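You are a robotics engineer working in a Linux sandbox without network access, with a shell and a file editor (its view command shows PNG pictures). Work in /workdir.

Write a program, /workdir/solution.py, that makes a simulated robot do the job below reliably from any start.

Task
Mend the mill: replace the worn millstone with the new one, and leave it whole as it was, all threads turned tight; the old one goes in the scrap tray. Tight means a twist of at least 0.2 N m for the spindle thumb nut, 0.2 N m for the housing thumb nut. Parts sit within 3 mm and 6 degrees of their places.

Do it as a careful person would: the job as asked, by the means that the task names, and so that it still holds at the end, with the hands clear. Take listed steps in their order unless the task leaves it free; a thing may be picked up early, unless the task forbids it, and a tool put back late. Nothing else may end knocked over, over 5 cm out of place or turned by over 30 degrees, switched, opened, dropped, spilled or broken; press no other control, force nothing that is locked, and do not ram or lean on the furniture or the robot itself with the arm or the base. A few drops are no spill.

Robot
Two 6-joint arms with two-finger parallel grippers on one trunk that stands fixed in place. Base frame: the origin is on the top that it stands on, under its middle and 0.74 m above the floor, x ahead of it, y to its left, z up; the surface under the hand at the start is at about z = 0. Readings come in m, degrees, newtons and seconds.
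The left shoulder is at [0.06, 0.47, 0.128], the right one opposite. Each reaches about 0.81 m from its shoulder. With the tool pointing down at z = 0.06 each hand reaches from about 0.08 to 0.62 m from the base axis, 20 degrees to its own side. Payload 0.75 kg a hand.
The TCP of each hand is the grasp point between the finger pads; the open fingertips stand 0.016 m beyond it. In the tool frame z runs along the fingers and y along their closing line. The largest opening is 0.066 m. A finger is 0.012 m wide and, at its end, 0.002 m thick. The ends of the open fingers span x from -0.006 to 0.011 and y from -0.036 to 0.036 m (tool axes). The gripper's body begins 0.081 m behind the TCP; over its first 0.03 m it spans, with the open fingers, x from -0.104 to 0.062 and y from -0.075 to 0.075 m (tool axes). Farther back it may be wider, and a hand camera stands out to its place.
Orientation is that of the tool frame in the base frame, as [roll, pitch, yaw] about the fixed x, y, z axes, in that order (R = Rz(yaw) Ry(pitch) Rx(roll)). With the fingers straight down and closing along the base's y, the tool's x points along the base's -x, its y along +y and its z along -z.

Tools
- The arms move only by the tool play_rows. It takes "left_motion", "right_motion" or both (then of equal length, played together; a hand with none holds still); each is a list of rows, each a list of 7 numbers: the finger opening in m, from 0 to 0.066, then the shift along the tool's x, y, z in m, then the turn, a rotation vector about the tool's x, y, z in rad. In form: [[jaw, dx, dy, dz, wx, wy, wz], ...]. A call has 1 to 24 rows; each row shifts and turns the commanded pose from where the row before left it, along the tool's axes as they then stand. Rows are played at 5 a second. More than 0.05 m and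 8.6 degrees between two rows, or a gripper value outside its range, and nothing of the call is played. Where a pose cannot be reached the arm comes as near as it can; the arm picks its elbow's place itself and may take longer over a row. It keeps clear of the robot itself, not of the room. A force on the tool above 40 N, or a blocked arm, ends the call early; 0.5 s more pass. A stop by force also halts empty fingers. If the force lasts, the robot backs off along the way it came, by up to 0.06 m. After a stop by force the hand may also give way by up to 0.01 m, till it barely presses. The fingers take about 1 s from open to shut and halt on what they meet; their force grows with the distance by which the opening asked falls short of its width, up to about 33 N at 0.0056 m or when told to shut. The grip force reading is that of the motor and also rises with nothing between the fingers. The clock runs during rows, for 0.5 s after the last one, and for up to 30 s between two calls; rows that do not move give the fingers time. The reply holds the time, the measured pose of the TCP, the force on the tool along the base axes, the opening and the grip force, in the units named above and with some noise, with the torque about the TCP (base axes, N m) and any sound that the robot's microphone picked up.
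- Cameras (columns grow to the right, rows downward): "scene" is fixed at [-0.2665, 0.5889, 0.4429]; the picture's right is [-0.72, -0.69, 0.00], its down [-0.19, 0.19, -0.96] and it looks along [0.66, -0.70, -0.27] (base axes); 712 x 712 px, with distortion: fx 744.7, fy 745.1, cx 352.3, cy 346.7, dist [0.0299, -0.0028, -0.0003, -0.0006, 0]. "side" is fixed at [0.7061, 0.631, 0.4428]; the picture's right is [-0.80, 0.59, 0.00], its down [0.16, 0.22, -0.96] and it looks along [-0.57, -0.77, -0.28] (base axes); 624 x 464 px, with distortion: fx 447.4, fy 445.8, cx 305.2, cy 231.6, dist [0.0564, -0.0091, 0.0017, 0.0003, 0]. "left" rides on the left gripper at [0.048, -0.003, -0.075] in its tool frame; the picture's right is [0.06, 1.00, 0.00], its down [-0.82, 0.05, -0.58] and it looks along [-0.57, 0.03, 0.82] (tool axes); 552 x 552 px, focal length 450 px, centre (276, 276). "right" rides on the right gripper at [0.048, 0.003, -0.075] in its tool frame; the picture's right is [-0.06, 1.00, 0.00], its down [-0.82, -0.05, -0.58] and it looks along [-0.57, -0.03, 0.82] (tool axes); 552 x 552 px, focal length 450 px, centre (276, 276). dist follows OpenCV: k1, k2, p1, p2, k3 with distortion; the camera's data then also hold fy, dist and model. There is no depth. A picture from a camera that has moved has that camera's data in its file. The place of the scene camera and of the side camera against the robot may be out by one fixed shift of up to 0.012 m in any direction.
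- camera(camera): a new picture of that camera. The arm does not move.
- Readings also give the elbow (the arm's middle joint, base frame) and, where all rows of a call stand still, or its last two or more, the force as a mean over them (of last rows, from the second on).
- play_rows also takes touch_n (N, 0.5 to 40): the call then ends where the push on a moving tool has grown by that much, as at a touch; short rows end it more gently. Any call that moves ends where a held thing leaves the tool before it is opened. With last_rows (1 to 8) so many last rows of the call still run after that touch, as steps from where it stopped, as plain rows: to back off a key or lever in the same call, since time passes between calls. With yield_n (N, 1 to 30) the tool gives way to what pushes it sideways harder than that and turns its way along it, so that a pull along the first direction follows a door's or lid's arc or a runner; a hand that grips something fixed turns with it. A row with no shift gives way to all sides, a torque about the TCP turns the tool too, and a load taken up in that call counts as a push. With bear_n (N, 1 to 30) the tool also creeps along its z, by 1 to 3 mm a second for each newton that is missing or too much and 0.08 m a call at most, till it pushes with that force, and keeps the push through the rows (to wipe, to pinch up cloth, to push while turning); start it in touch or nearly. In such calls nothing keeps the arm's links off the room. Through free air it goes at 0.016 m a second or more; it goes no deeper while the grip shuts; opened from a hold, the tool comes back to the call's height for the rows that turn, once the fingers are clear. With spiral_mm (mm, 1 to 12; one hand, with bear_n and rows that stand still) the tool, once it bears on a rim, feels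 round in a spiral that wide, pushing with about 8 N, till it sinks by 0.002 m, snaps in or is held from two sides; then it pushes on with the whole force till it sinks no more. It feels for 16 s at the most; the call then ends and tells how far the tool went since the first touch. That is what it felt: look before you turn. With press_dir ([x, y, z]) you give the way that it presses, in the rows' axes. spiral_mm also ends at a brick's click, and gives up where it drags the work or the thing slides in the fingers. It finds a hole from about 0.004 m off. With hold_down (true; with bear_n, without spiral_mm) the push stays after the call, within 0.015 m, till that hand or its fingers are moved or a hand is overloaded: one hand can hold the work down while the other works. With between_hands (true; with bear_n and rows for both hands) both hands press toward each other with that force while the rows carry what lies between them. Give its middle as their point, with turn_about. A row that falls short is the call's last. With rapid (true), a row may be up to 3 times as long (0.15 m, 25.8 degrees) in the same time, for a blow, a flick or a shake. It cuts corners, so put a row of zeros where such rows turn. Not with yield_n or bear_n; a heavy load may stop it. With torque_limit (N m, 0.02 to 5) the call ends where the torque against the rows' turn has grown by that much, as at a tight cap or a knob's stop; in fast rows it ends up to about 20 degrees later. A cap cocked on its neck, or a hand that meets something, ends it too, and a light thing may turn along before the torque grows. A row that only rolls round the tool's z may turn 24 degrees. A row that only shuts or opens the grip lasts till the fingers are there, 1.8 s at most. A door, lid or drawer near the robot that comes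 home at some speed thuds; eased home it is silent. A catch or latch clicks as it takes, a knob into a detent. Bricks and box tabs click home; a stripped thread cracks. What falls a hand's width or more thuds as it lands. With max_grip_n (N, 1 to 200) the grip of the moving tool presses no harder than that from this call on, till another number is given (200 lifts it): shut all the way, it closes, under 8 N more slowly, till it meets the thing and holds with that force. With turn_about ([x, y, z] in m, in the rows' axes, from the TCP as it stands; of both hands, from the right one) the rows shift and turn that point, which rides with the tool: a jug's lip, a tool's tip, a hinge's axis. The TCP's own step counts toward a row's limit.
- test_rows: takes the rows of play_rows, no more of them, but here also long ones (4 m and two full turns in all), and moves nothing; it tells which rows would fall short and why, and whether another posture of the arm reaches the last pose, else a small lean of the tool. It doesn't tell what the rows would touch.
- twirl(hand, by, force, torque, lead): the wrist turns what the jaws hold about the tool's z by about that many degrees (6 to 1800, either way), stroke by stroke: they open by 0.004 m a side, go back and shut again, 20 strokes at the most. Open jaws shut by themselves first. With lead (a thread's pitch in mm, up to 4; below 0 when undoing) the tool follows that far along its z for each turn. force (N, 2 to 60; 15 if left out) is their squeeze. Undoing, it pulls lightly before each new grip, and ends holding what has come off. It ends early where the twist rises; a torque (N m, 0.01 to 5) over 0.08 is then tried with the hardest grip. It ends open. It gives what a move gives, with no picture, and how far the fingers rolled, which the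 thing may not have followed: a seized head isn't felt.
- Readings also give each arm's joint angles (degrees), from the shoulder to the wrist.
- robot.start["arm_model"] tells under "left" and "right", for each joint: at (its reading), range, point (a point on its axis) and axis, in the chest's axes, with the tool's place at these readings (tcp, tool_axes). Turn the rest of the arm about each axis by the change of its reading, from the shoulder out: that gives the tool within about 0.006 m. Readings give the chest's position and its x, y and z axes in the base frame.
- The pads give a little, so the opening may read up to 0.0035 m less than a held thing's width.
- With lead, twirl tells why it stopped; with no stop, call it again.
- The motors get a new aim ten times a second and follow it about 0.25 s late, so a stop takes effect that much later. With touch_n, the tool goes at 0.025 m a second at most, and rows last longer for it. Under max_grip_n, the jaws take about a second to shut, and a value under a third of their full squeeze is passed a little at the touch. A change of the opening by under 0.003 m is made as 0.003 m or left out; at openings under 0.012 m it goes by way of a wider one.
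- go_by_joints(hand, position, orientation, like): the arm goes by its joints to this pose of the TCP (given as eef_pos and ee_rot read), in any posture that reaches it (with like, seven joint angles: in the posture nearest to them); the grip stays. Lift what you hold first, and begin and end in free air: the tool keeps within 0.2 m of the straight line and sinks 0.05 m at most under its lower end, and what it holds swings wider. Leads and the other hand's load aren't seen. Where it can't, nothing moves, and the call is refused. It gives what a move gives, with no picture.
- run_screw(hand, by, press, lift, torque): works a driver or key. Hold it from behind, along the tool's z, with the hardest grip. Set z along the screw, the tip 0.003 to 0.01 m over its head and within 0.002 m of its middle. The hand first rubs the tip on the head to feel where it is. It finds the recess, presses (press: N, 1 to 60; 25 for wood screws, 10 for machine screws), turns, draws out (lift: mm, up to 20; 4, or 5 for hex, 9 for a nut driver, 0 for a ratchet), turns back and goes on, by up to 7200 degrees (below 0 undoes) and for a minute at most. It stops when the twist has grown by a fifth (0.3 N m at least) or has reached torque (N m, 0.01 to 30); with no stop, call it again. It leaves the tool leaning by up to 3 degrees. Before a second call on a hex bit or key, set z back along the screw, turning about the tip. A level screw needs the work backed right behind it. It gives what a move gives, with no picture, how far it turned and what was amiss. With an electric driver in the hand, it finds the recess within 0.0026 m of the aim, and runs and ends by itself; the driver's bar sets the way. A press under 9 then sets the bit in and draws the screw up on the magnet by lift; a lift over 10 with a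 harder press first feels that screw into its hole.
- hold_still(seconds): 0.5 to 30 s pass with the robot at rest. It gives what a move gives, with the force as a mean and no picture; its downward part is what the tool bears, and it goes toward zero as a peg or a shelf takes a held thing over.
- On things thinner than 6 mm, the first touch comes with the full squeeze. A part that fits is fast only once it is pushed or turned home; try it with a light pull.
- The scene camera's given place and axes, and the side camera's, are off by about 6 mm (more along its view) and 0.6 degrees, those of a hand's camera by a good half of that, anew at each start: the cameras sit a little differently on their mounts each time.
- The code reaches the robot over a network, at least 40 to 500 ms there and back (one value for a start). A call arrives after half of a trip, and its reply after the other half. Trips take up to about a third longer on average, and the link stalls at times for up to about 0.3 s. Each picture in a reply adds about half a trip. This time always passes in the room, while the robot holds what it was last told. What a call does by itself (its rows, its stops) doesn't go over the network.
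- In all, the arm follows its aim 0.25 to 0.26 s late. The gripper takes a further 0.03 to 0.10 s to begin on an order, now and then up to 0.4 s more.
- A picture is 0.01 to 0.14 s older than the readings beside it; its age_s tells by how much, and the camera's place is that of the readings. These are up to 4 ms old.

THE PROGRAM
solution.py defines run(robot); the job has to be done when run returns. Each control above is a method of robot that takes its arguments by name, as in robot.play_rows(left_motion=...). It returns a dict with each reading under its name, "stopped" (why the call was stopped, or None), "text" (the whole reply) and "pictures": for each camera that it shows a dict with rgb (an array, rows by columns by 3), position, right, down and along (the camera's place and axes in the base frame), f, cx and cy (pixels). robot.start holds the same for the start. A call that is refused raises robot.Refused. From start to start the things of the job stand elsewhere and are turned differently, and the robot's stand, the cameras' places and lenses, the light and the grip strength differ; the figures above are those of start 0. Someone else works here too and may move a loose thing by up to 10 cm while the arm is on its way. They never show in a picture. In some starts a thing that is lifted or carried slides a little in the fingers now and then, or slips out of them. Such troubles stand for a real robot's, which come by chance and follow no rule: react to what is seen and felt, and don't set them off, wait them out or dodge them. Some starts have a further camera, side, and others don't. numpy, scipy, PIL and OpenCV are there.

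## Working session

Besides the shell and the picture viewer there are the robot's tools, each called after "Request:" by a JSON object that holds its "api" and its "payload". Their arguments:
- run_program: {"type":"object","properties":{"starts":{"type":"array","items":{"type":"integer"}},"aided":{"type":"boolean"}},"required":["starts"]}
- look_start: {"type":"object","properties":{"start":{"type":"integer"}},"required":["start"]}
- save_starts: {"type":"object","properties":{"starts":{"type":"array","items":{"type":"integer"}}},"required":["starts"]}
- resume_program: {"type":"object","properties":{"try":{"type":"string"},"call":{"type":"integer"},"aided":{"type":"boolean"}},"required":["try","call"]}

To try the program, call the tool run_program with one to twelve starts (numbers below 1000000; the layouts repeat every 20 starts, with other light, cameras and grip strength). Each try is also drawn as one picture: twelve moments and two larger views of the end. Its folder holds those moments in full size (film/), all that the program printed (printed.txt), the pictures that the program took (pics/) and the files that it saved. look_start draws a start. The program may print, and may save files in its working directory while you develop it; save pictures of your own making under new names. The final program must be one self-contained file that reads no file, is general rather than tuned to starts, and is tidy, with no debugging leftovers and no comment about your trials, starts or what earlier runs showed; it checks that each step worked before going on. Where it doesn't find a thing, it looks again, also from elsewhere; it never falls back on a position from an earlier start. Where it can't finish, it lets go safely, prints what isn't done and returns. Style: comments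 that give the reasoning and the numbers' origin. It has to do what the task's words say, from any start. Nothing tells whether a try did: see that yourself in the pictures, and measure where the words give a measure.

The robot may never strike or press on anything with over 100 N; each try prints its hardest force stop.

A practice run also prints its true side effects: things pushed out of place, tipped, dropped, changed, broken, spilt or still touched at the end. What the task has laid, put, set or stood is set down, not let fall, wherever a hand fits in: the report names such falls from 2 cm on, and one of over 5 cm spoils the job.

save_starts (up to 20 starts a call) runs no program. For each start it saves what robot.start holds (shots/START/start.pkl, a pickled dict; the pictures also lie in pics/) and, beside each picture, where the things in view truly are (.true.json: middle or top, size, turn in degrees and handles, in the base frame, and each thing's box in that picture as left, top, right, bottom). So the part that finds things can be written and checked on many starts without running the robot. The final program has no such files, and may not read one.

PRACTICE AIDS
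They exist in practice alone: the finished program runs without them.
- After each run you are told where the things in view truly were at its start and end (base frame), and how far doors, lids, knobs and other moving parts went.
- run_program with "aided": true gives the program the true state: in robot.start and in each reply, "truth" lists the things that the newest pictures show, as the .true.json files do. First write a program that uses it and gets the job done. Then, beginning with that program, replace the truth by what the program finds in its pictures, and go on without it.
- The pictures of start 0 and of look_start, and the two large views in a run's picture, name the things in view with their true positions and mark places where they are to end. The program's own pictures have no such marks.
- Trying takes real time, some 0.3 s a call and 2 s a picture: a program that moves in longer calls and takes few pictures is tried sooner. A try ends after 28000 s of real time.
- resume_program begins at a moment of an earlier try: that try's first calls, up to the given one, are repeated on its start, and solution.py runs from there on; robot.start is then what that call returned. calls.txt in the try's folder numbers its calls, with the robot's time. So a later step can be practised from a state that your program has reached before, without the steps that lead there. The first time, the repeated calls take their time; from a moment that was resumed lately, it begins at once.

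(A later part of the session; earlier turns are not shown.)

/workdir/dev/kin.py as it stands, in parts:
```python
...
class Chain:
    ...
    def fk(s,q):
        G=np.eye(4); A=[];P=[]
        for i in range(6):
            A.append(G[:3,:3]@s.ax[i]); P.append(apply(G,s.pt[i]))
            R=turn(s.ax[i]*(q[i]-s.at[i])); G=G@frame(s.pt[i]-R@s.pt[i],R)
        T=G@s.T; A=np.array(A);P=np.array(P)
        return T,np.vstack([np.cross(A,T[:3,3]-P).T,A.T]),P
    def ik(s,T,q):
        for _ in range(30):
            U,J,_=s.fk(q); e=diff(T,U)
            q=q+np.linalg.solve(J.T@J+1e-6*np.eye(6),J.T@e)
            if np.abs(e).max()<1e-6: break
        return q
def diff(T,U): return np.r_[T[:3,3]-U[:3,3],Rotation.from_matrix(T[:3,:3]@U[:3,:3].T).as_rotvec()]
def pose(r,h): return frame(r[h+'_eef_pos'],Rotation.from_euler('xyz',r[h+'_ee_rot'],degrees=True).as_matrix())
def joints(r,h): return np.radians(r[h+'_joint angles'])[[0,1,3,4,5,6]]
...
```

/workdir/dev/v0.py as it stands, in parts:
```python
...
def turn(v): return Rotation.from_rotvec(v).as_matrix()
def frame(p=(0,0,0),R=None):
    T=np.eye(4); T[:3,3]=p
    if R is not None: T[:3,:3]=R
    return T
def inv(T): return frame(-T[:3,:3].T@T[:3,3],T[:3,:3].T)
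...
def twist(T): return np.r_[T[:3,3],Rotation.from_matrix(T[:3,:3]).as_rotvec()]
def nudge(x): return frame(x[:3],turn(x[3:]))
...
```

View /workdir/dev/m.png

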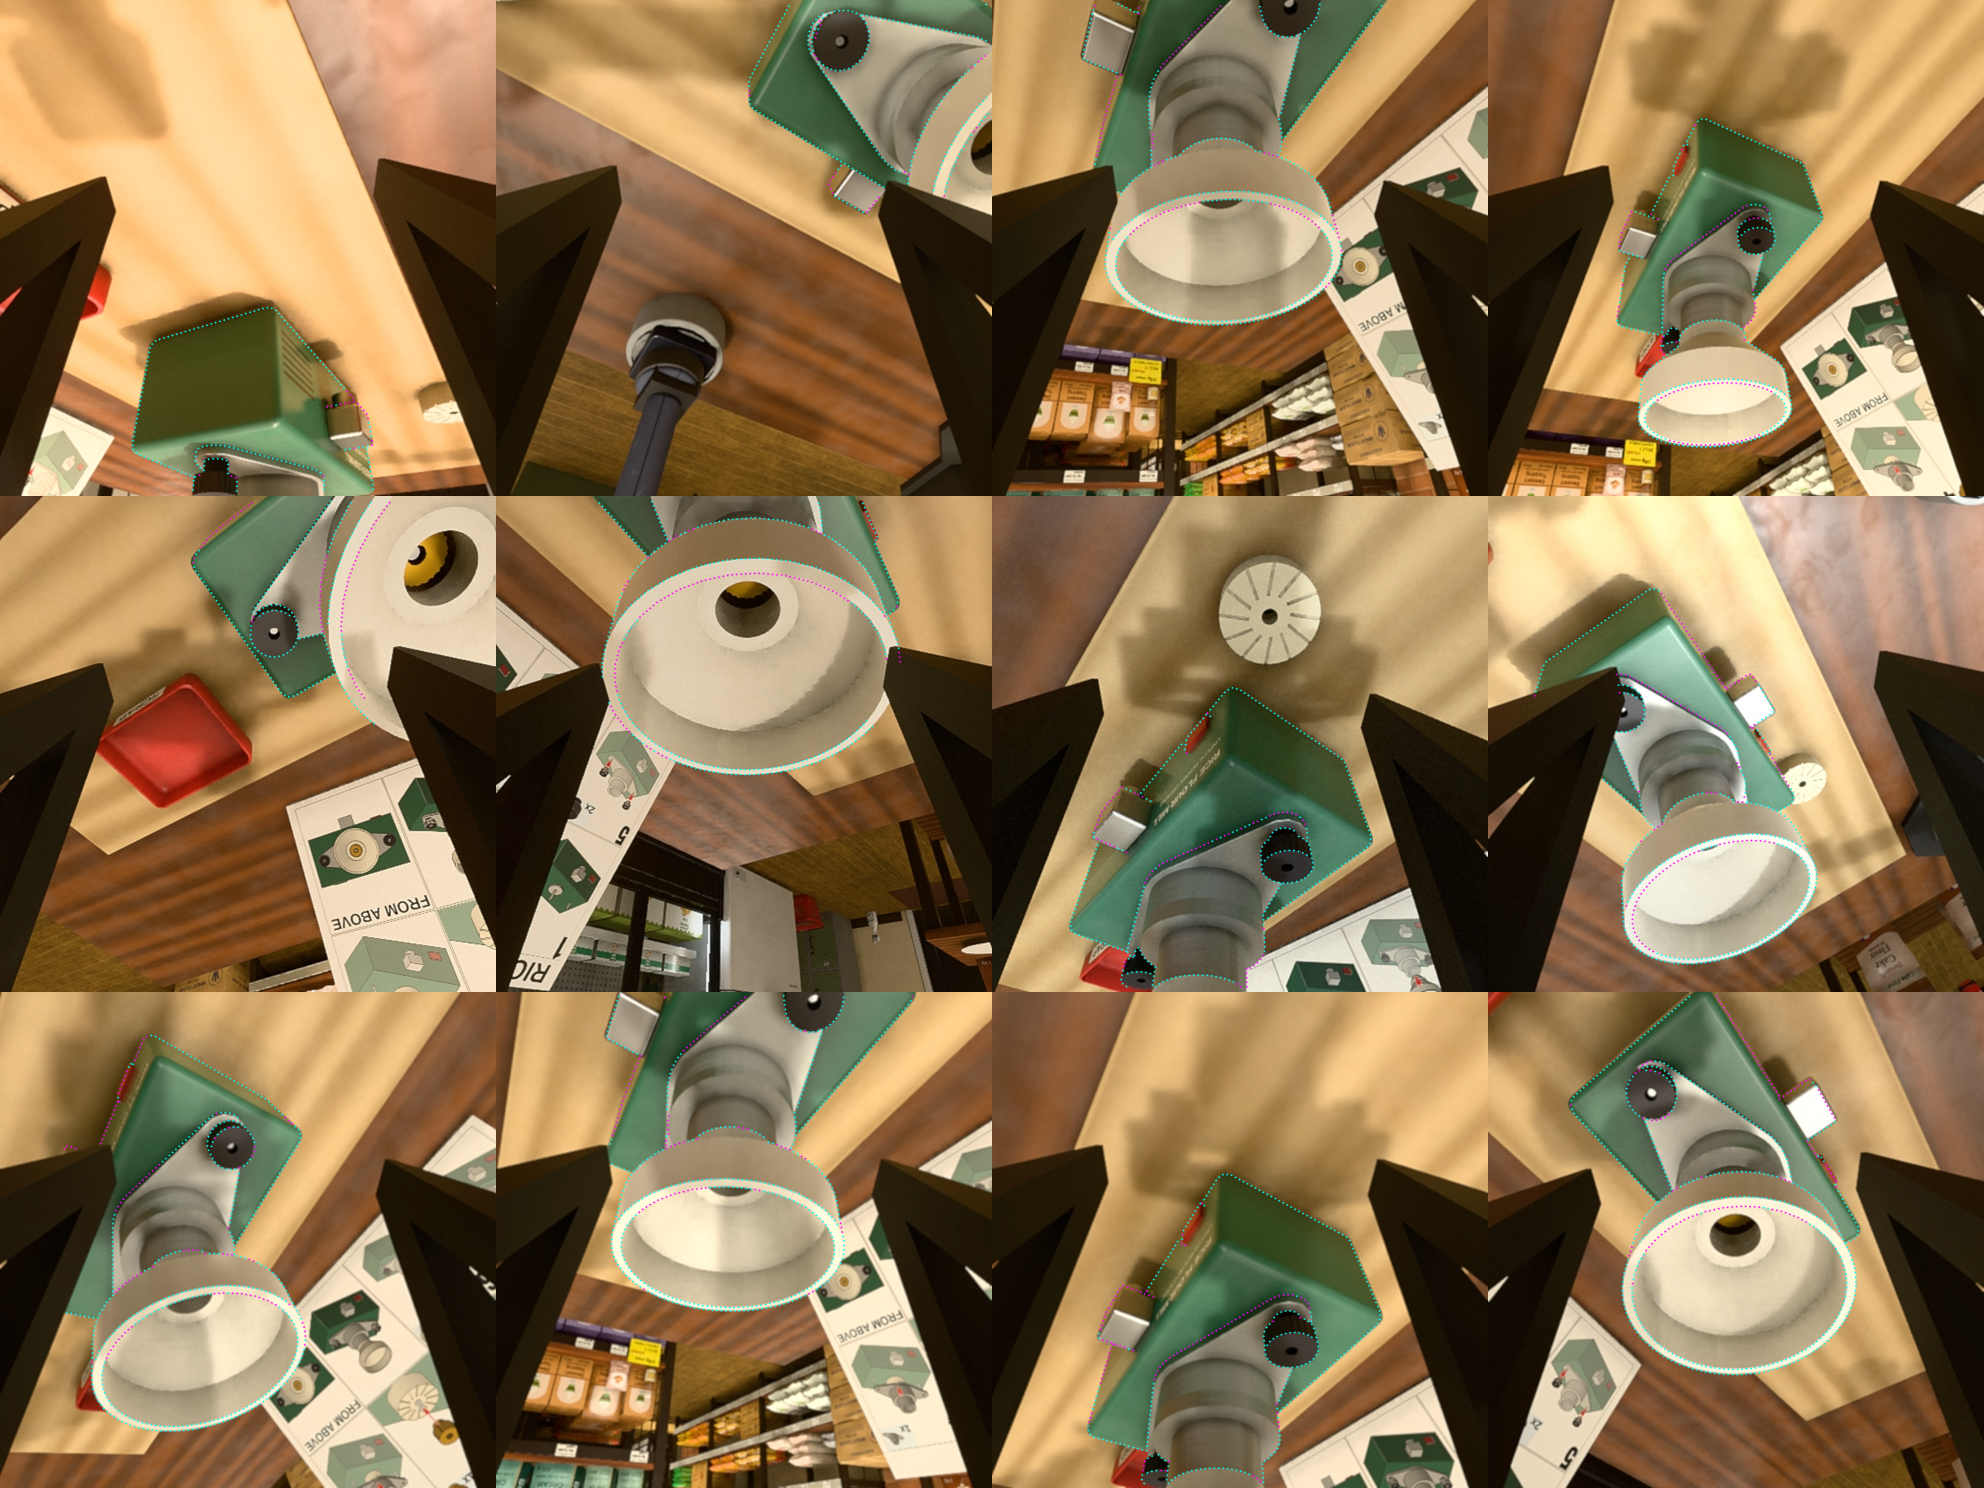

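```bash
cd /workdir; cat > dev/t6.py <<'EOF'
import pickle,sys
sys.path.insert(0,'dev')
from kin import *
from scipy.optimize import least_squares
np.set_printoptions(linewidth=200,suppress=True,precision=2)
I=pickle.load(open('dev/fits3.pkl','rb'))
for st in (0,2,9,15):
  for h in('left','right'):
    S=[i for i in I if i['st']==st and i['h']==h]; C=S[0]['C']
    last=None
    if (st,h) in((2,'left'),(15,'right')):
      for i in S:
        true=i['M']@inv(i['T'])@i['ct']; qr=C.ik(i['tool'],i['q']); qt=C.ik(true,qr)
        print(' '.join('%6.1f'%x for x in np.degrees(qr)),'|',' '.join('%5.2f'%x for x in np.degrees(qt-qr)),'|',diff(true,i['tool'])[:3]*1000)
    Q=[C.ik(i['tool'],i['q']) for i in S]
    for mode in('off','off+mount','off+mount+base'):
        def res(x):
            r=[]
            for i,q in zip(S,Q):
                T=C.fk(q+x[:6])[0]
                if 'base' in mode: T=nudge(x[12:18])@T
                if 'mount' in mode: T=T@nudge(x[6:12])
                d=diff(i['M']@inv(i['T'])@i['ct'],T); r.append(d/([.001]*3+[.004]*3))
            return np.r_[np.ravel(r),x[6:9]/.002,x[9:12]/.006,x[12:15]/.005,x[15:18]/.01]
        s=least_squares(res,np.zeros(18),loss='soft_l1'); r=s.fun[:-12].reshape(-1,6)*([1]*3+[.004*57.3]*3)
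        if mode!='off+mount': print(st,h,mode,'off',np.degrees(s.x[:6]),'mount',s.x[6:9]*1000,np.degrees(s.x[9:12]),'base',s.x[12:15]*1000,np.degrees(s.x[15:]),'rms',r.std(0))
EOF
python3 dev/t6.py
```

```text
0 left off off [-1.63 -0.18  0.4   1.8   1.85 -5.25] mount [0. 0. 0.] [0. 0. 0.] base [0. 0. 0.] [0. 0. 0.] rms [1.68 1.36 0.92 0.28 0.15 0.16]
0 left off+mount+base off [-1.28 -0.28  0.45  2.16  2.25 -4.29] mount [ 3.18 -0.18 -0.53] [-0.14 -0.15  0.  ] base [ 5.7   0.24 -2.29] [-0.07 -0.31 -0.56] rms [0.27 0.48 0.5  0.24 0.16 0.13]
0 right off off [-0.08 -0.04  0.46 -0.22  0.84 -0.38] mount [0. 0. 0.] [0. 0. 0.] base [0. 0. 0.] [0. 0. 0.] rms [1.98 1.21 2.03 0.16 0.3  0.18]
0 right off+mount+base off [-0.27  0.49 -0.54  0.24  1.51 -0.33] mount [ 3.82 -0.2   0.53] [ 0.25 -0.26  0.  ] base [ 1.53  0.47 -1.7 ] [-0.12 -0.21  0.17] rms [0.59 0.51 2.03 0.11 0.2  0.14]
  63.7    8.3   63.1   -0.8   99.5    0.9 |  1.74  0.26  0.15 -4.49 -0.22 -0.46 | [ 3.05 -0.07 -1.81]
  63.7   21.4   52.3   -0.8  107.2    0.3 |  1.69  0.02  0.32 -4.39 -0.20 -0.49 | [ 1.32  0.42 -1.02]
  63.7   21.5   52.2   -0.7  107.1  -44.7 |  1.25  0.27 -0.15 -4.18 -0.02 -0.93 | [ 4.16  0.84 -0.69]
  63.6   21.5   52.3   -0.8  106.9  -89.4 |  1.12  1.07 -1.41 -4.11  0.50 -0.85 | [ 5.96 -1.24 -0.73]
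  63.6   21.5   52.0   -0.8  107.5  -45.5 |  1.27  0.37 -0.35 -4.22  0.10 -0.88 | [ 4.17  0.59 -0.46]
  63.6   21.5   52.0   -0.7  107.3   -0.5 |  1.66  0.10  0.14 -4.38 -0.10 -0.57 | [ 1.51  0.29 -0.77]
  63.6   21.6   51.9   -0.7  107.6   44.5 |  2.25  1.38 -2.26 -4.80  1.85 -0.11 | [-1.1  -2.24  1.25]
  63.6   21.7   51.8   -0.6  107.4   89.6 |  2.07  1.01 -1.72 -4.21  0.93 -0.32 | [-0.99 -3.54  1.2 ]
  63.6   21.7   52.1   -0.7  107.2   45.1 |  2.27  1.20 -1.92 -4.79  1.58 -0.02 | [-1.31 -2.19  0.93]
  57.3   22.5   50.4   -0.8  108.2   -6.0 |  1.75 -0.08  0.47 -4.47 -0.30 -0.47 | [ 0.84  0.52 -0.98]
  63.4   22.4   50.7   -0.9  108.0   -0.3 |  1.66  0.08  0.17 -4.37 -0.13 -0.54 | [ 1.36  0.25 -0.76]
  69.6   22.3   50.9   -0.8  107.9    5.9 |  1.58  0.23 -0.07 -4.31 -0.01 -0.57 | [ 1.93 -0.16 -0.79]
  63.5   22.5   51.7   -0.7  107.3    0.3 |  1.69  0.07  0.25 -4.40 -0.20 -0.46 | [ 1.32  0.16 -1.14]
  69.8   22.4   52.8  -16.1  107.1    1.7 |  1.72  0.27 -0.06 -4.37  0.07 -0.25 | [ 0.69 -1.    2.63]
  56.9   22.6   52.4   14.6  107.4   -1.7 |  1.57  0.20  0.01 -4.29  0.02 -0.86 | [ 1.37  0.82 -4.57]
  63.2   12.8   68.4   -0.6   80.5   -0.1 |  1.63  0.29  0.12 -4.40 -0.21 -0.71 | [ 1.72 -0.55 -2.23]
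  63.3   -6.7   90.2   -0.6   87.3   -0.1 |  2.06  0.91 -0.91 -4.75  0.61 -0.02 | [ 4.65 -1.13  0.08]
  63.3    5.8   92.2   -0.7   82.5    0.1 |  1.84  0.39 -0.31 -4.49  0.18 -0.28 | [ 3.47  0.06 -0.24]
  63.3    6.3  107.2   -0.7   66.6    0.3 |  1.93  1.16 -1.36 -4.71  1.24 -0.08 | [ 3.97 -1.76 -0.15]
  63.4    6.3   93.0   -0.7   82.2    0.3 |  1.80  0.29 -0.16 -4.52  0.03 -0.31 | [ 3.71  0.43 -0.35]
  63.1  -18.4  132.0   -0.8   52.4    0.1 |  2.36  0.28  0.39 -5.39 -0.75  0.60 | [ 3.13  0.31 -2.12]
2 left off off [ 1.7   0.34 -0.25 -4.4   0.13 -0.49] mount [0. 0. 0.] [0. 0. 0.] base [0. 0. 0.] [0. 0. 0.] rms [1.65 1.19 0.99 0.31 0.18 0.12]
2 left off+mount+base off [ 1.36  0.33 -0.63 -4.33  0.68 -0.87] mount [ 3.5   0.1  -0.08] [-0.18 -0.16 -0.  ] base [-0.59 -5.21 -1.87] [-0.06  0.04  0.01] rms [0.38 0.66 0.87 0.28 0.14 0.11]
2 right off off [-1.09  0.11  0.6   0.91 -0.17  0.23] mount [0. 0. 0.] [0. 0. 0.] base [0. 0. 0.] [0. 0. 0.] rms [1.79 1.83 0.77 0.14 0.15 0.12]
2 right off+mount+base off [-0.48 -0.22 -0.31  0.79  1.07  0.9 ] mount [-1.18 -3.    3.91] [ 0.21 -0.05  0.  ] base [ 0.68  0.61 -1.78] [0.14 0.28 0.08] rms [0.34 0.3  0.48 0.09 0.13 0.1 ]
9 left off off [-0.19 -0.53  0.48 -0.35  0.41  1.62] mount [0. 0. 0.] [0. 0. 0.] base [0. 0. 0.] [0. 0. 0.] rms [1.36 1.33 0.65 0.21 0.16 0.08]
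9 left off+mount+base off [-0.01 -0.42 -0.14 -0.52  1.11  1.93] mount [ 3.33 -0.16 -0.6 ] [-0.1  -0.25  0.  ] base [ 1.18 -2.39 -1.52] [-0.14  0.24 -0.16] rms [0.31 0.45 0.52 0.16 0.13 0.08]
9 right off off [ 0.15 -0.96  0.76  1.65 -1.23  0.76] mount [0. 0. 0.] [0. 0. 0.] base [0. 0. 0.] [0. 0. 0.] rms [1.97 1.35 1.09 0.25 0.3  0.11]
9 right off+mount+base off [-0.36  0.4  -0.56  1.73 -1.19 -0.12] mount [ 3.21 -0.55 -2.23] [-0.15 -0.14  0.  ] base [-3.87  0.06  0.88] [-0.11 -0.16 -0.4 ] rms [0.94 0.63 0.46 0.2  0.26 0.11]
15 left off off [ 0.28 -0.61  0.93 -0.2  -0.66  1.2 ] mount [0. 0. 0.] [0. 0. 0.] base [0. 0. 0.] [0. 0. 0.] rms [1.68 1.35 0.88 0.32 0.2  0.16]
15 left off+mount+base off [ 0.02  0.23 -0.31 -0.03  0.04  0.95] mount [ 3.56  0.11 -0.51] [-0.13 -0.17 -0.  ] base [-0.4  -1.65 -0.92] [-0.13 -0.14  0.02] rms [0.51 0.63 0.84 0.28 0.18 0.14]
  59.9    5.7   66.3   -0.0   98.6    0.5 | -1.37 -1.11  1.23  2.97  0.20  0.70 | [-3.81 -5.35  1.13]
  59.8   17.0   58.1   -0.1  105.1    0.0 | -1.20 -0.82  0.67  2.78  0.86  0.78 | [-3.58 -5.46  3.01]
  59.9   17.1   58.0   -0.1  105.0   44.7 | -0.88 -0.81  0.77  2.82  0.50  1.32 | [-5.23 -3.27  2.42]
  59.9   17.0   58.1   -0.1  105.1   89.6 | -0.93 -0.01 -0.52  3.07  1.07  0.94 | [-4.13 -0.62  2.95]
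  59.8   17.1   58.0   -0.0  105.0   45.3 | -0.86 -0.82  0.73  2.84  0.54  1.35 | [-5.43 -3.28  2.74]
  59.9   17.0   58.0   -0.1  105.1    0.5 | -1.23 -0.85  0.78  2.80  0.74  0.76 | [-3.35 -5.45  2.68]
  59.8   17.1   58.0   -0.1  105.2  -44.5 | -1.62 -1.22  1.46  2.90 -0.07  0.52 | [-0.94 -6.38  2.  ]
  59.8   17.0   58.1   -0.1  104.9  -89.8 | -1.69 -0.37  0.11  2.78  0.58  0.64 | [ 1.34 -4.45  2.51]
  59.8   17.0   58.2   -0.1  104.9  -45.5 | -1.63 -1.15  1.33  2.88  0.02  0.53 | [-0.77 -6.34  2.13]
  66.0   17.3   57.6   -0.2  105.4    6.0 | -1.18 -1.22  1.22  2.88  0.40  1.01 | [-3.63 -6.17  3.28]
  59.9   17.2   58.1   -0.1  105.0    0.3 | -1.22 -0.86  0.72  2.79  0.75  0.80 | [-3.39 -5.32  3.07]
  53.2   17.2   57.6   -0.1  105.5   -6.4 | -1.29 -1.35  1.74  2.83 -0.20  0.84 | [-3.77 -5.25  1.57]
  59.5   17.3   58.0   -0.1  105.0   -0.3 | -1.24 -0.85  0.75  2.82  0.80  0.72 | [-3.44 -5.54  2.86]
  53.0   17.2   59.1   15.1  104.7   -2.7 | -1.32 -1.26  1.56  2.82  0.09  0.63 | [-3.2  -5.44  4.25]
  66.4   17.4   58.7  -15.3  105.0    2.7 | -1.18 -1.09  1.11  2.91  0.42  0.94 | [-3.54 -6.12  0.38]
  59.8    8.6   73.4   -0.1   78.9    0.1 | -1.32 -1.09  1.31  3.07  0.09  0.65 | [-3.03 -5.5   0.69]
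  59.9  -10.8   93.7   -0.1   86.9    0.1 | -1.37 -0.60  0.38  2.82  0.67  0.71 | [-4.04 -3.18  1.11]
  59.6   -6.1  105.4    0.0   79.9   -0.1 | -1.20 -0.88  0.55  2.76  0.59  0.83 | [-4.99 -3.06  2.32]
  59.5   -5.3  120.8   -0.0   63.7   -0.1 | -0.64 -0.85  0.85  2.31 -0.02  1.70 | [-5.52 -1.8   0.54]
  59.6   -5.3  106.7    0.0   79.5   -0.1 | -1.27 -0.88  0.56  2.79  0.60  0.78 | [-4.79 -3.15  2.33]
  59.8  -32.5  142.0   -0.1   55.1    0.1 | -0.96 -1.11  0.25  2.72  1.38  1.25 | [-6.46 -2.74  1.76]
15 right off off [-1.23 -0.87  0.78  2.84  0.52  0.86] mount [0. 0. 0.] [0. 0. 0.] base [0. 0. 0.] [0. 0. 0.] rms [1.5  1.34 0.98 0.15 0.16 0.12]
15 right off+mount+base off [-1.05 -0.12 -0.39  2.71  0.81  0.97] mount [ 3.51  0.16 -0.21] [ 0.15  0.03 -0.  ] base [-0.5  -0.55  0.47] [ 0.08  0.26 -0.06] rms [0.41 0.32 0.54 0.14 0.15 0.12]
```

```bash
cd /workdir; cat > solution.py <<'EOF'
import sys,pickle
sys.path.insert(0,'/workdir/dev')
from kin import *
def run(robot):
    LOG=[]; h='left'; S=robot.start; C=Chain(S,h); rng=np.random.default_rng(0)
    T0=frame((0.50,0.62,0.15),turn([0,0,0.33])@np.diag([-1.,1,-1]))
    r=robot.go_by_joints(hand=h,position=[float(x) for x in T0[:3,3]],orientation=[float(x) for x in Rotation.from_matrix(T0[:3,:3]).as_euler('xyz',degrees=True)])
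    q0=C.ik(T0,joints(r,h)); aim=[T0]
    def play(qs,tag):
        rows=[]
        for q in qs:
            T=C.fk(q)[0]; rows.append([0.066]+[float(x) for x in twist(inv(aim[0])@T)]); aim[0]=T
        r=robot.play_rows(left_motion=rows); LOG.append((tag,qs[-1],C.ik(pose(r,h),q0),r['time_s'],r['left_contact_force'],r['left_moment']))
    LOG.append(('init',q0,C.ik(pose(r,h),q0),r['time_s'],r['left_contact_force'],r['left_moment']))
    sg=np.array([1,1,-1,1,1,1])
    for a in [0,2,2,1.8,1.6,1.4,1.2,1.0,0.8,0.6,0.4,0.2,0,-1,-1,-1,-1,-.8,-.6,-.4,-.2,0,.2,.4,.6,.8,1]:
        play([q0+np.radians(a)*sg]*2,'step')
    d=np.radians([0.25,0.5,0.5,0.15,0.3,0.45])*sg
    designs={'none':[0,0],'B':[(-1)**n*a for n,a in enumerate(np.linspace(3,0,11))],
      'C':[x for n,a in enumerate(np.linspace(1.8,0.3,6)) for x in [(-1)**n*a]*2]+[0],
      'D':[(-1)**n*a for n,a in enumerate(np.linspace(3.5,1.0,16))]+[0],
      'E':[(-1)**n*a for n,a in enumerate(np.linspace(4,1.0,7))]+[0]}
    for k in range(8):
        dq=np.radians(rng.normal(0,2,6))
        for name,amp in designs.items():
            play([q0+dq/2,q0+dq],'away')
            play([q0+dq/2,q0]+[q0+a*d for a in amp],name)
    pickle.dump(LOG,open('log.pkl','wb'))
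EOF
cat > dev/t7.py <<'EOF'
import pickle,sys,glob
sys.path.insert(0,'dev')
from kin import *
np.set_printoptions(linewidth=200,suppress=True,precision=2)
for n,f in enumerate(sorted(glob.glob(sys.argv[1]+'/log.pkl'))):
    L=pickle.load(open(f,'rb')); C=Chain(pickle.load(open('shots/2/start.pkl','rb')),'left'); q0=L[0][1]
    print(f,np.degrees(q0))
    for tag,qc,qr,t,F,M in L:
        if tag in('init','step') and n==0: print('%5.1f %5.2f'%(t,np.degrees(qc-q0)[0]),' '.join('%5.2f'%x for x in np.degrees(qr-q0)),'|',' '.join('%5.2f'%x for x in np.degrees(qr-qc)),F,M)
    for name in sorted(set(l[0] for l in L)-{'init','step','away'}):
        E=np.array([l[2]-l[1] for l in L if l[0]==name]); J=C.fk(q0)[1]
        print(name,'mean',np.degrees(E.mean(0)),'sd',np.degrees(E.std(0)),'mm',(E@J[:3].T).mean(0)*1000,(E@J[:3].T).std(0)*1000)
EOF
```

```text
(no output)
```

Request:
{"api": "run_program", "payload": {"starts": [2,3]}}

```text
start 2: the program ran to its end; ended at 229 s after 108 calls; force stops 0; side effects: none; picture: runs/004_start2/film.png
truly, at the start (base frame, m): new millstone middle [0.25, 0.251, 0.024], turned 134.0 degrees; stone housing middle [0.315, -0.035, 0.13], turned -90.0 degrees; mill funnel middle [0.315, -0.035, 0.185], turned -90.0 degrees; spindle thumb nut middle [0.315, -0.035, 0.132], turned -90.0 degrees; housing thumb nut middle [0.315, 0.041, 0.115], turned -90.0 degrees; housing thumb nut middle [0.315, -0.111, 0.115], turned -90.0 degrees; scrap tray top [0.385, -0.265, 0.018], turned -90.0 degrees; scrap tray middle [0.385, -0.265, 0.028], turned -90.0 degrees
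truly, at the end (base frame, m): new millstone middle [0.25, 0.251, 0.024], turned 134.0 degrees; stone housing middle [0.315, -0.035, 0.13], turned -90.0 degrees; mill funnel middle [0.315, -0.035, 0.185], turned -90.0 degrees; spindle thumb nut middle [0.315, -0.035, 0.132], turned -90.0 degrees; housing thumb nut middle [0.315, 0.041, 0.115], turned -90.0 degrees; housing thumb nut middle [0.315, -0.111, 0.115], turned -90.0 degrees; scrap tray top [0.385, -0.265, 0.018], turned -90.0 degrees; scrap tray middle [0.385, -0.265, 0.028], turned -90.0 degrees

start 3: the program ran to its end; ended at 205 s after 108 calls; force stops 0; side effects: none; picture: runs/004_start3/film.png
truly, at the start (base frame, m): new millstone middle [0.23, 0.212, 0.024], turned 96.0 degrees; stone housing middle [0.315, -0.035, 0.13], turned -90.0 degrees; mill funnel middle [0.315, -0.035, 0.185], turned -90.0 degrees; housing thumb nut middle [0.315, 0.041, 0.115], turned -90.0 degrees; housing thumb nut middle [0.315, -0.111, 0.115], turned -90.0 degrees; scrap tray top [0.385, -0.265, 0.018], turned -90.0 degrees; scrap tray middle [0.385, -0.265, 0.028], turned -90.0 degrees
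truly, at the end (base frame, m): new millstone middle [0.23, 0.212, 0.024], turned 96.0 degrees; stone housing middle [0.315, -0.035, 0.13], turned -90.0 degrees; mill funnel middle [0.315, -0.035, 0.185], turned -90.0 degrees; housing thumb nut middle [0.315, 0.041, 0.115], turned -90.0 degrees; housing thumb nut middle [0.315, -0.111, 0.115], turned -90.0 degrees; scrap tray top [0.385, -0.265, 0.018], turned -90.0 degrees; scrap tray middle [0.385, -0.265, 0.028], turned -90.0 degrees
```

```bash
cd /workdir; python3 dev/t7.py 'runs/004_*'
```

```text
runs/004_start2/log.pkl [-18.84  21.85  74.75   0.    83.45   0.02]
  1.8  0.00  0.12  0.55  0.76  0.01  0.49  0.32 |  0.12  0.55  0.76  0.01  0.49  0.32 [-9.1, -3.4, -2.4] [-0.09, 0.1, 0.05]
  3.1  0.00  0.13  0.63  0.62  0.01  0.54  0.32 |  0.13  0.63  0.62  0.01  0.54  0.32 [-9.4, -3.4, -1.5] [-0.07, 0.06, 0.08]
  4.5  2.00  1.92  2.64 -1.39  1.82  2.19  1.67 | -0.08  0.64  0.61 -0.18  0.19 -0.33 [-10.1, -3.7, -2.1] [0.08, -0.1, -0.08]
  5.8  2.00  1.92  2.64 -1.39  1.82  2.19  1.67 | -0.08  0.64  0.61 -0.18  0.19 -0.33 [-9.5, -2.8, -2.4] [0.06, -0.09, -0.11]
  7.2  1.80  1.93  2.64 -1.38  1.82  2.19  1.68 |  0.13  0.84  0.42  0.02  0.39 -0.12 [-7.1, -1.6, -1.6] [0.05, -0.06, -0.04]
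  8.5  1.60  1.90  2.64 -1.36  1.51  1.77  1.66 |  0.30  1.04  0.24 -0.09  0.17  0.06 [1.4, 0.6, 1.5] [-0.1, 0.06, -0.06]
  9.9  1.40  1.61  2.66 -1.40  1.50  1.80  1.47 |  0.21  1.26 -0.00  0.10  0.40  0.07 [1.8, -0.7, -0.3] [-0.03, -0.01, 0.13]
 11.2  1.20  1.55  2.64 -1.09  1.19  1.32  1.53 |  0.35  1.44  0.11 -0.01  0.12  0.33 [7.6, 3.6, 0.8] [-0.07, -0.02, 0.12]
 12.6  1.00  1.26  2.63 -1.00  1.18  1.24  1.25 |  0.26  1.63 -0.00  0.18  0.24  0.25 [5.9, 0.7, 0.1] [-0.04, -0.06, 0.11]
 13.9  0.80  1.00  2.64 -0.72  0.96  0.76  1.00 |  0.20  1.84  0.08  0.16 -0.04  0.20 [9.3, 1.5, 0.6] [-0.02, -0.06, 0.06]
 15.3  0.60  0.92  2.54 -0.51  0.86  0.65  0.93 |  0.32  1.94  0.09  0.26  0.05  0.33 [11.1, 2.1, 1.6] [-0.04, 0.13, 0.1]
 16.6  0.40  0.64  2.27 -0.34  0.64  0.37  0.76 |  0.24  1.87  0.06  0.24 -0.03  0.36 [11.8, 3.8, 1.7] [-0.08, 0.09, 0.11]
 17.9  0.20  0.44  2.24 -0.22  0.63  0.28  0.56 |  0.24  2.04 -0.02  0.43  0.08  0.36 [7.9, 2.7, 0.3] [-0.05, -0.07, 0.1]
 19.3  0.00  0.33  2.05 -0.19  0.12  0.35  0.41 |  0.33  2.05 -0.19  0.12  0.35  0.41 [11.6, 2.6, 1.0] [-0.02, -0.03, 0.05]
 20.7 -1.00 -0.72  0.93  0.92 -0.82 -0.86 -0.82 |  0.28  1.93 -0.08  0.18  0.14  0.18 [10.3, 3.4, 1.0] [-0.08, 0.07, 0.09]
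 22.0 -1.00 -0.72  0.93  0.92 -0.82 -0.86 -0.82 |  0.28  1.93 -0.08  0.18  0.14  0.18 [10.5, 2.7, 0.5] [-0.05, 0.07, 0.09]
 23.5 -1.00 -0.72  0.93  0.92 -0.82 -0.86 -0.82 |  0.28  1.93 -0.08  0.18  0.14  0.18 [9.8, 2.4, 1.1] [-0.09, 0.05, 0.08]
 24.9 -1.00 -0.72  0.93  0.92 -0.82 -0.86 -0.82 |  0.28  1.93 -0.08  0.18  0.14  0.18 [9.3, 2.4, 0.7] [-0.07, 0.06, 0.12]
 26.2 -0.80 -0.72  0.93  0.92 -0.82 -0.86 -0.82 |  0.08  1.73  0.12 -0.02 -0.06 -0.02 [7.2, 2.6, -0.3] [-0.06, 0.03, -0.03]
 27.6 -0.60 -0.73  0.87  1.05 -0.52 -0.93 -0.77 | -0.13  1.47  0.45  0.08 -0.33 -0.17 [8.5, 2.7, 0.3] [0.07, 0.01, 0.01]
 28.9 -0.40 -0.64  0.87  0.96 -0.52 -0.54 -0.79 | -0.24  1.27  0.56 -0.12 -0.14 -0.39 [0.6, 1.1, -0.6] [0.02, 0.0, -0.1]
 30.3 -0.20 -0.40  0.84  1.07 -0.32 -0.61 -0.57 | -0.20  1.04  0.87 -0.12 -0.41 -0.37 [-1.2, 0.2, -1.9] [0.1, -0.1, -0.07]
 31.7  0.00 -0.14  0.85  0.97 -0.31 -0.13 -0.41 | -0.14  0.85  0.97 -0.31 -0.13 -0.41 [-5.6, -1.0, -2.6] [0.05, -0.08, -0.11]
 33.0  0.20  0.01  0.85  0.95  0.01 -0.20  0.21 | -0.19  0.65  1.15 -0.19 -0.40  0.01 [-6.0, -0.1, -2.4] [0.04, 0.0, -0.08]
 34.4  0.40  0.11  1.04  0.28  0.31  0.68  0.27 | -0.29  0.64  0.68 -0.09  0.28 -0.13 [-9.7, -3.3, -1.7] [0.09, -0.08, -0.04]
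 35.7  0.60  0.45  1.07  0.27  0.33  0.66  0.61 | -0.15  0.47  0.87 -0.27  0.06  0.01 [-9.0, -2.0, -1.4] [0.02, 0.08, -0.1]
 37.1  0.80  0.59  1.17  0.19  0.63  0.94  0.62 | -0.21  0.37  0.99 -0.17  0.14 -0.18 [-9.5, -1.8, -2.7] [0.06, -0.1, -0.09]
 38.4  1.00  0.76  1.52 -0.09  0.84  1.06  0.77 | -0.24  0.52  0.91 -0.16  0.06 -0.23 [-9.6, -2.5, -2.2] [0.06, -0.07, -0.08]
B mean [ 0.16  1.2   0.49 -0.13  0.26  0.19] sd [0.17 0.19 0.25 0.12 0.21 0.14] mm [ -2.05  -1.57 -12.31] [0.85 1.22 1.27]
C mean [ 0.11  1.02  0.6  -0.13  0.31  0.11] sd [0.14 0.16 0.26 0.08 0.29 0.18] mm [ -2.86  -1.41 -11.44] [0.95 1.04 1.42]
D mean [ 0.17  1.04  0.54 -0.18  0.38  0.17] sd [0.14 0.13 0.31 0.1  0.27 0.2 ] mm [ -2.73  -1.71 -11.27] [0.87 0.78 2.16]
E mean [ 0.18  1.08  0.44 -0.08  0.51  0.18] sd [0.15 0.15 0.33 0.06 0.37 0.18] mm [ -2.62  -2.15 -11.08] [0.78 1.28 1.7 ]
none mean [ 0.15  1.44  0.43 -0.07  0.17  0.3 ] sd [0.23 0.43 0.44 0.16 0.45 0.28] mm [ -1.39  -1.48 -13.9 ] [1.63 1.85 3.36]
runs/004_start3/log.pkl [-18.84  21.87  74.75  -0.    83.44   0.03]
B mean [ 0.18  1.29  0.24 -0.08  0.43  0.07] sd [0.13 0.2  0.29 0.09 0.35 0.15] mm [ -1.5   -1.73 -11.74] [0.77 0.92 2.35]
C mean [ 0.13  1.19  0.4  -0.09  0.39  0.19] sd [0.14 0.19 0.32 0.11 0.35 0.19] mm [ -2.15  -1.54 -11.73] [0.89 0.95 1.56]
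D mean [ 0.17  1.04  0.46 -0.07  0.32  0.15] sd [0.13 0.06 0.22 0.09 0.37 0.12] mm [ -2.09  -1.89 -10.8 ] [0.86 0.96 0.96]
E mean [ 0.16  1.21  0.36 -0.03  0.56  0.18] sd [0.07 0.19 0.37 0.09 0.2  0.12] mm [ -2.42  -2.1  -11.67] [1.05 0.74 0.71]
none mean [ 0.16  1.4   0.4  -0.07  0.24  0.28] sd [0.21 0.3  0.39 0.17 0.54 0.25] mm [ -1.5   -1.58 -13.43] [1.78 1.84 2.91]
```

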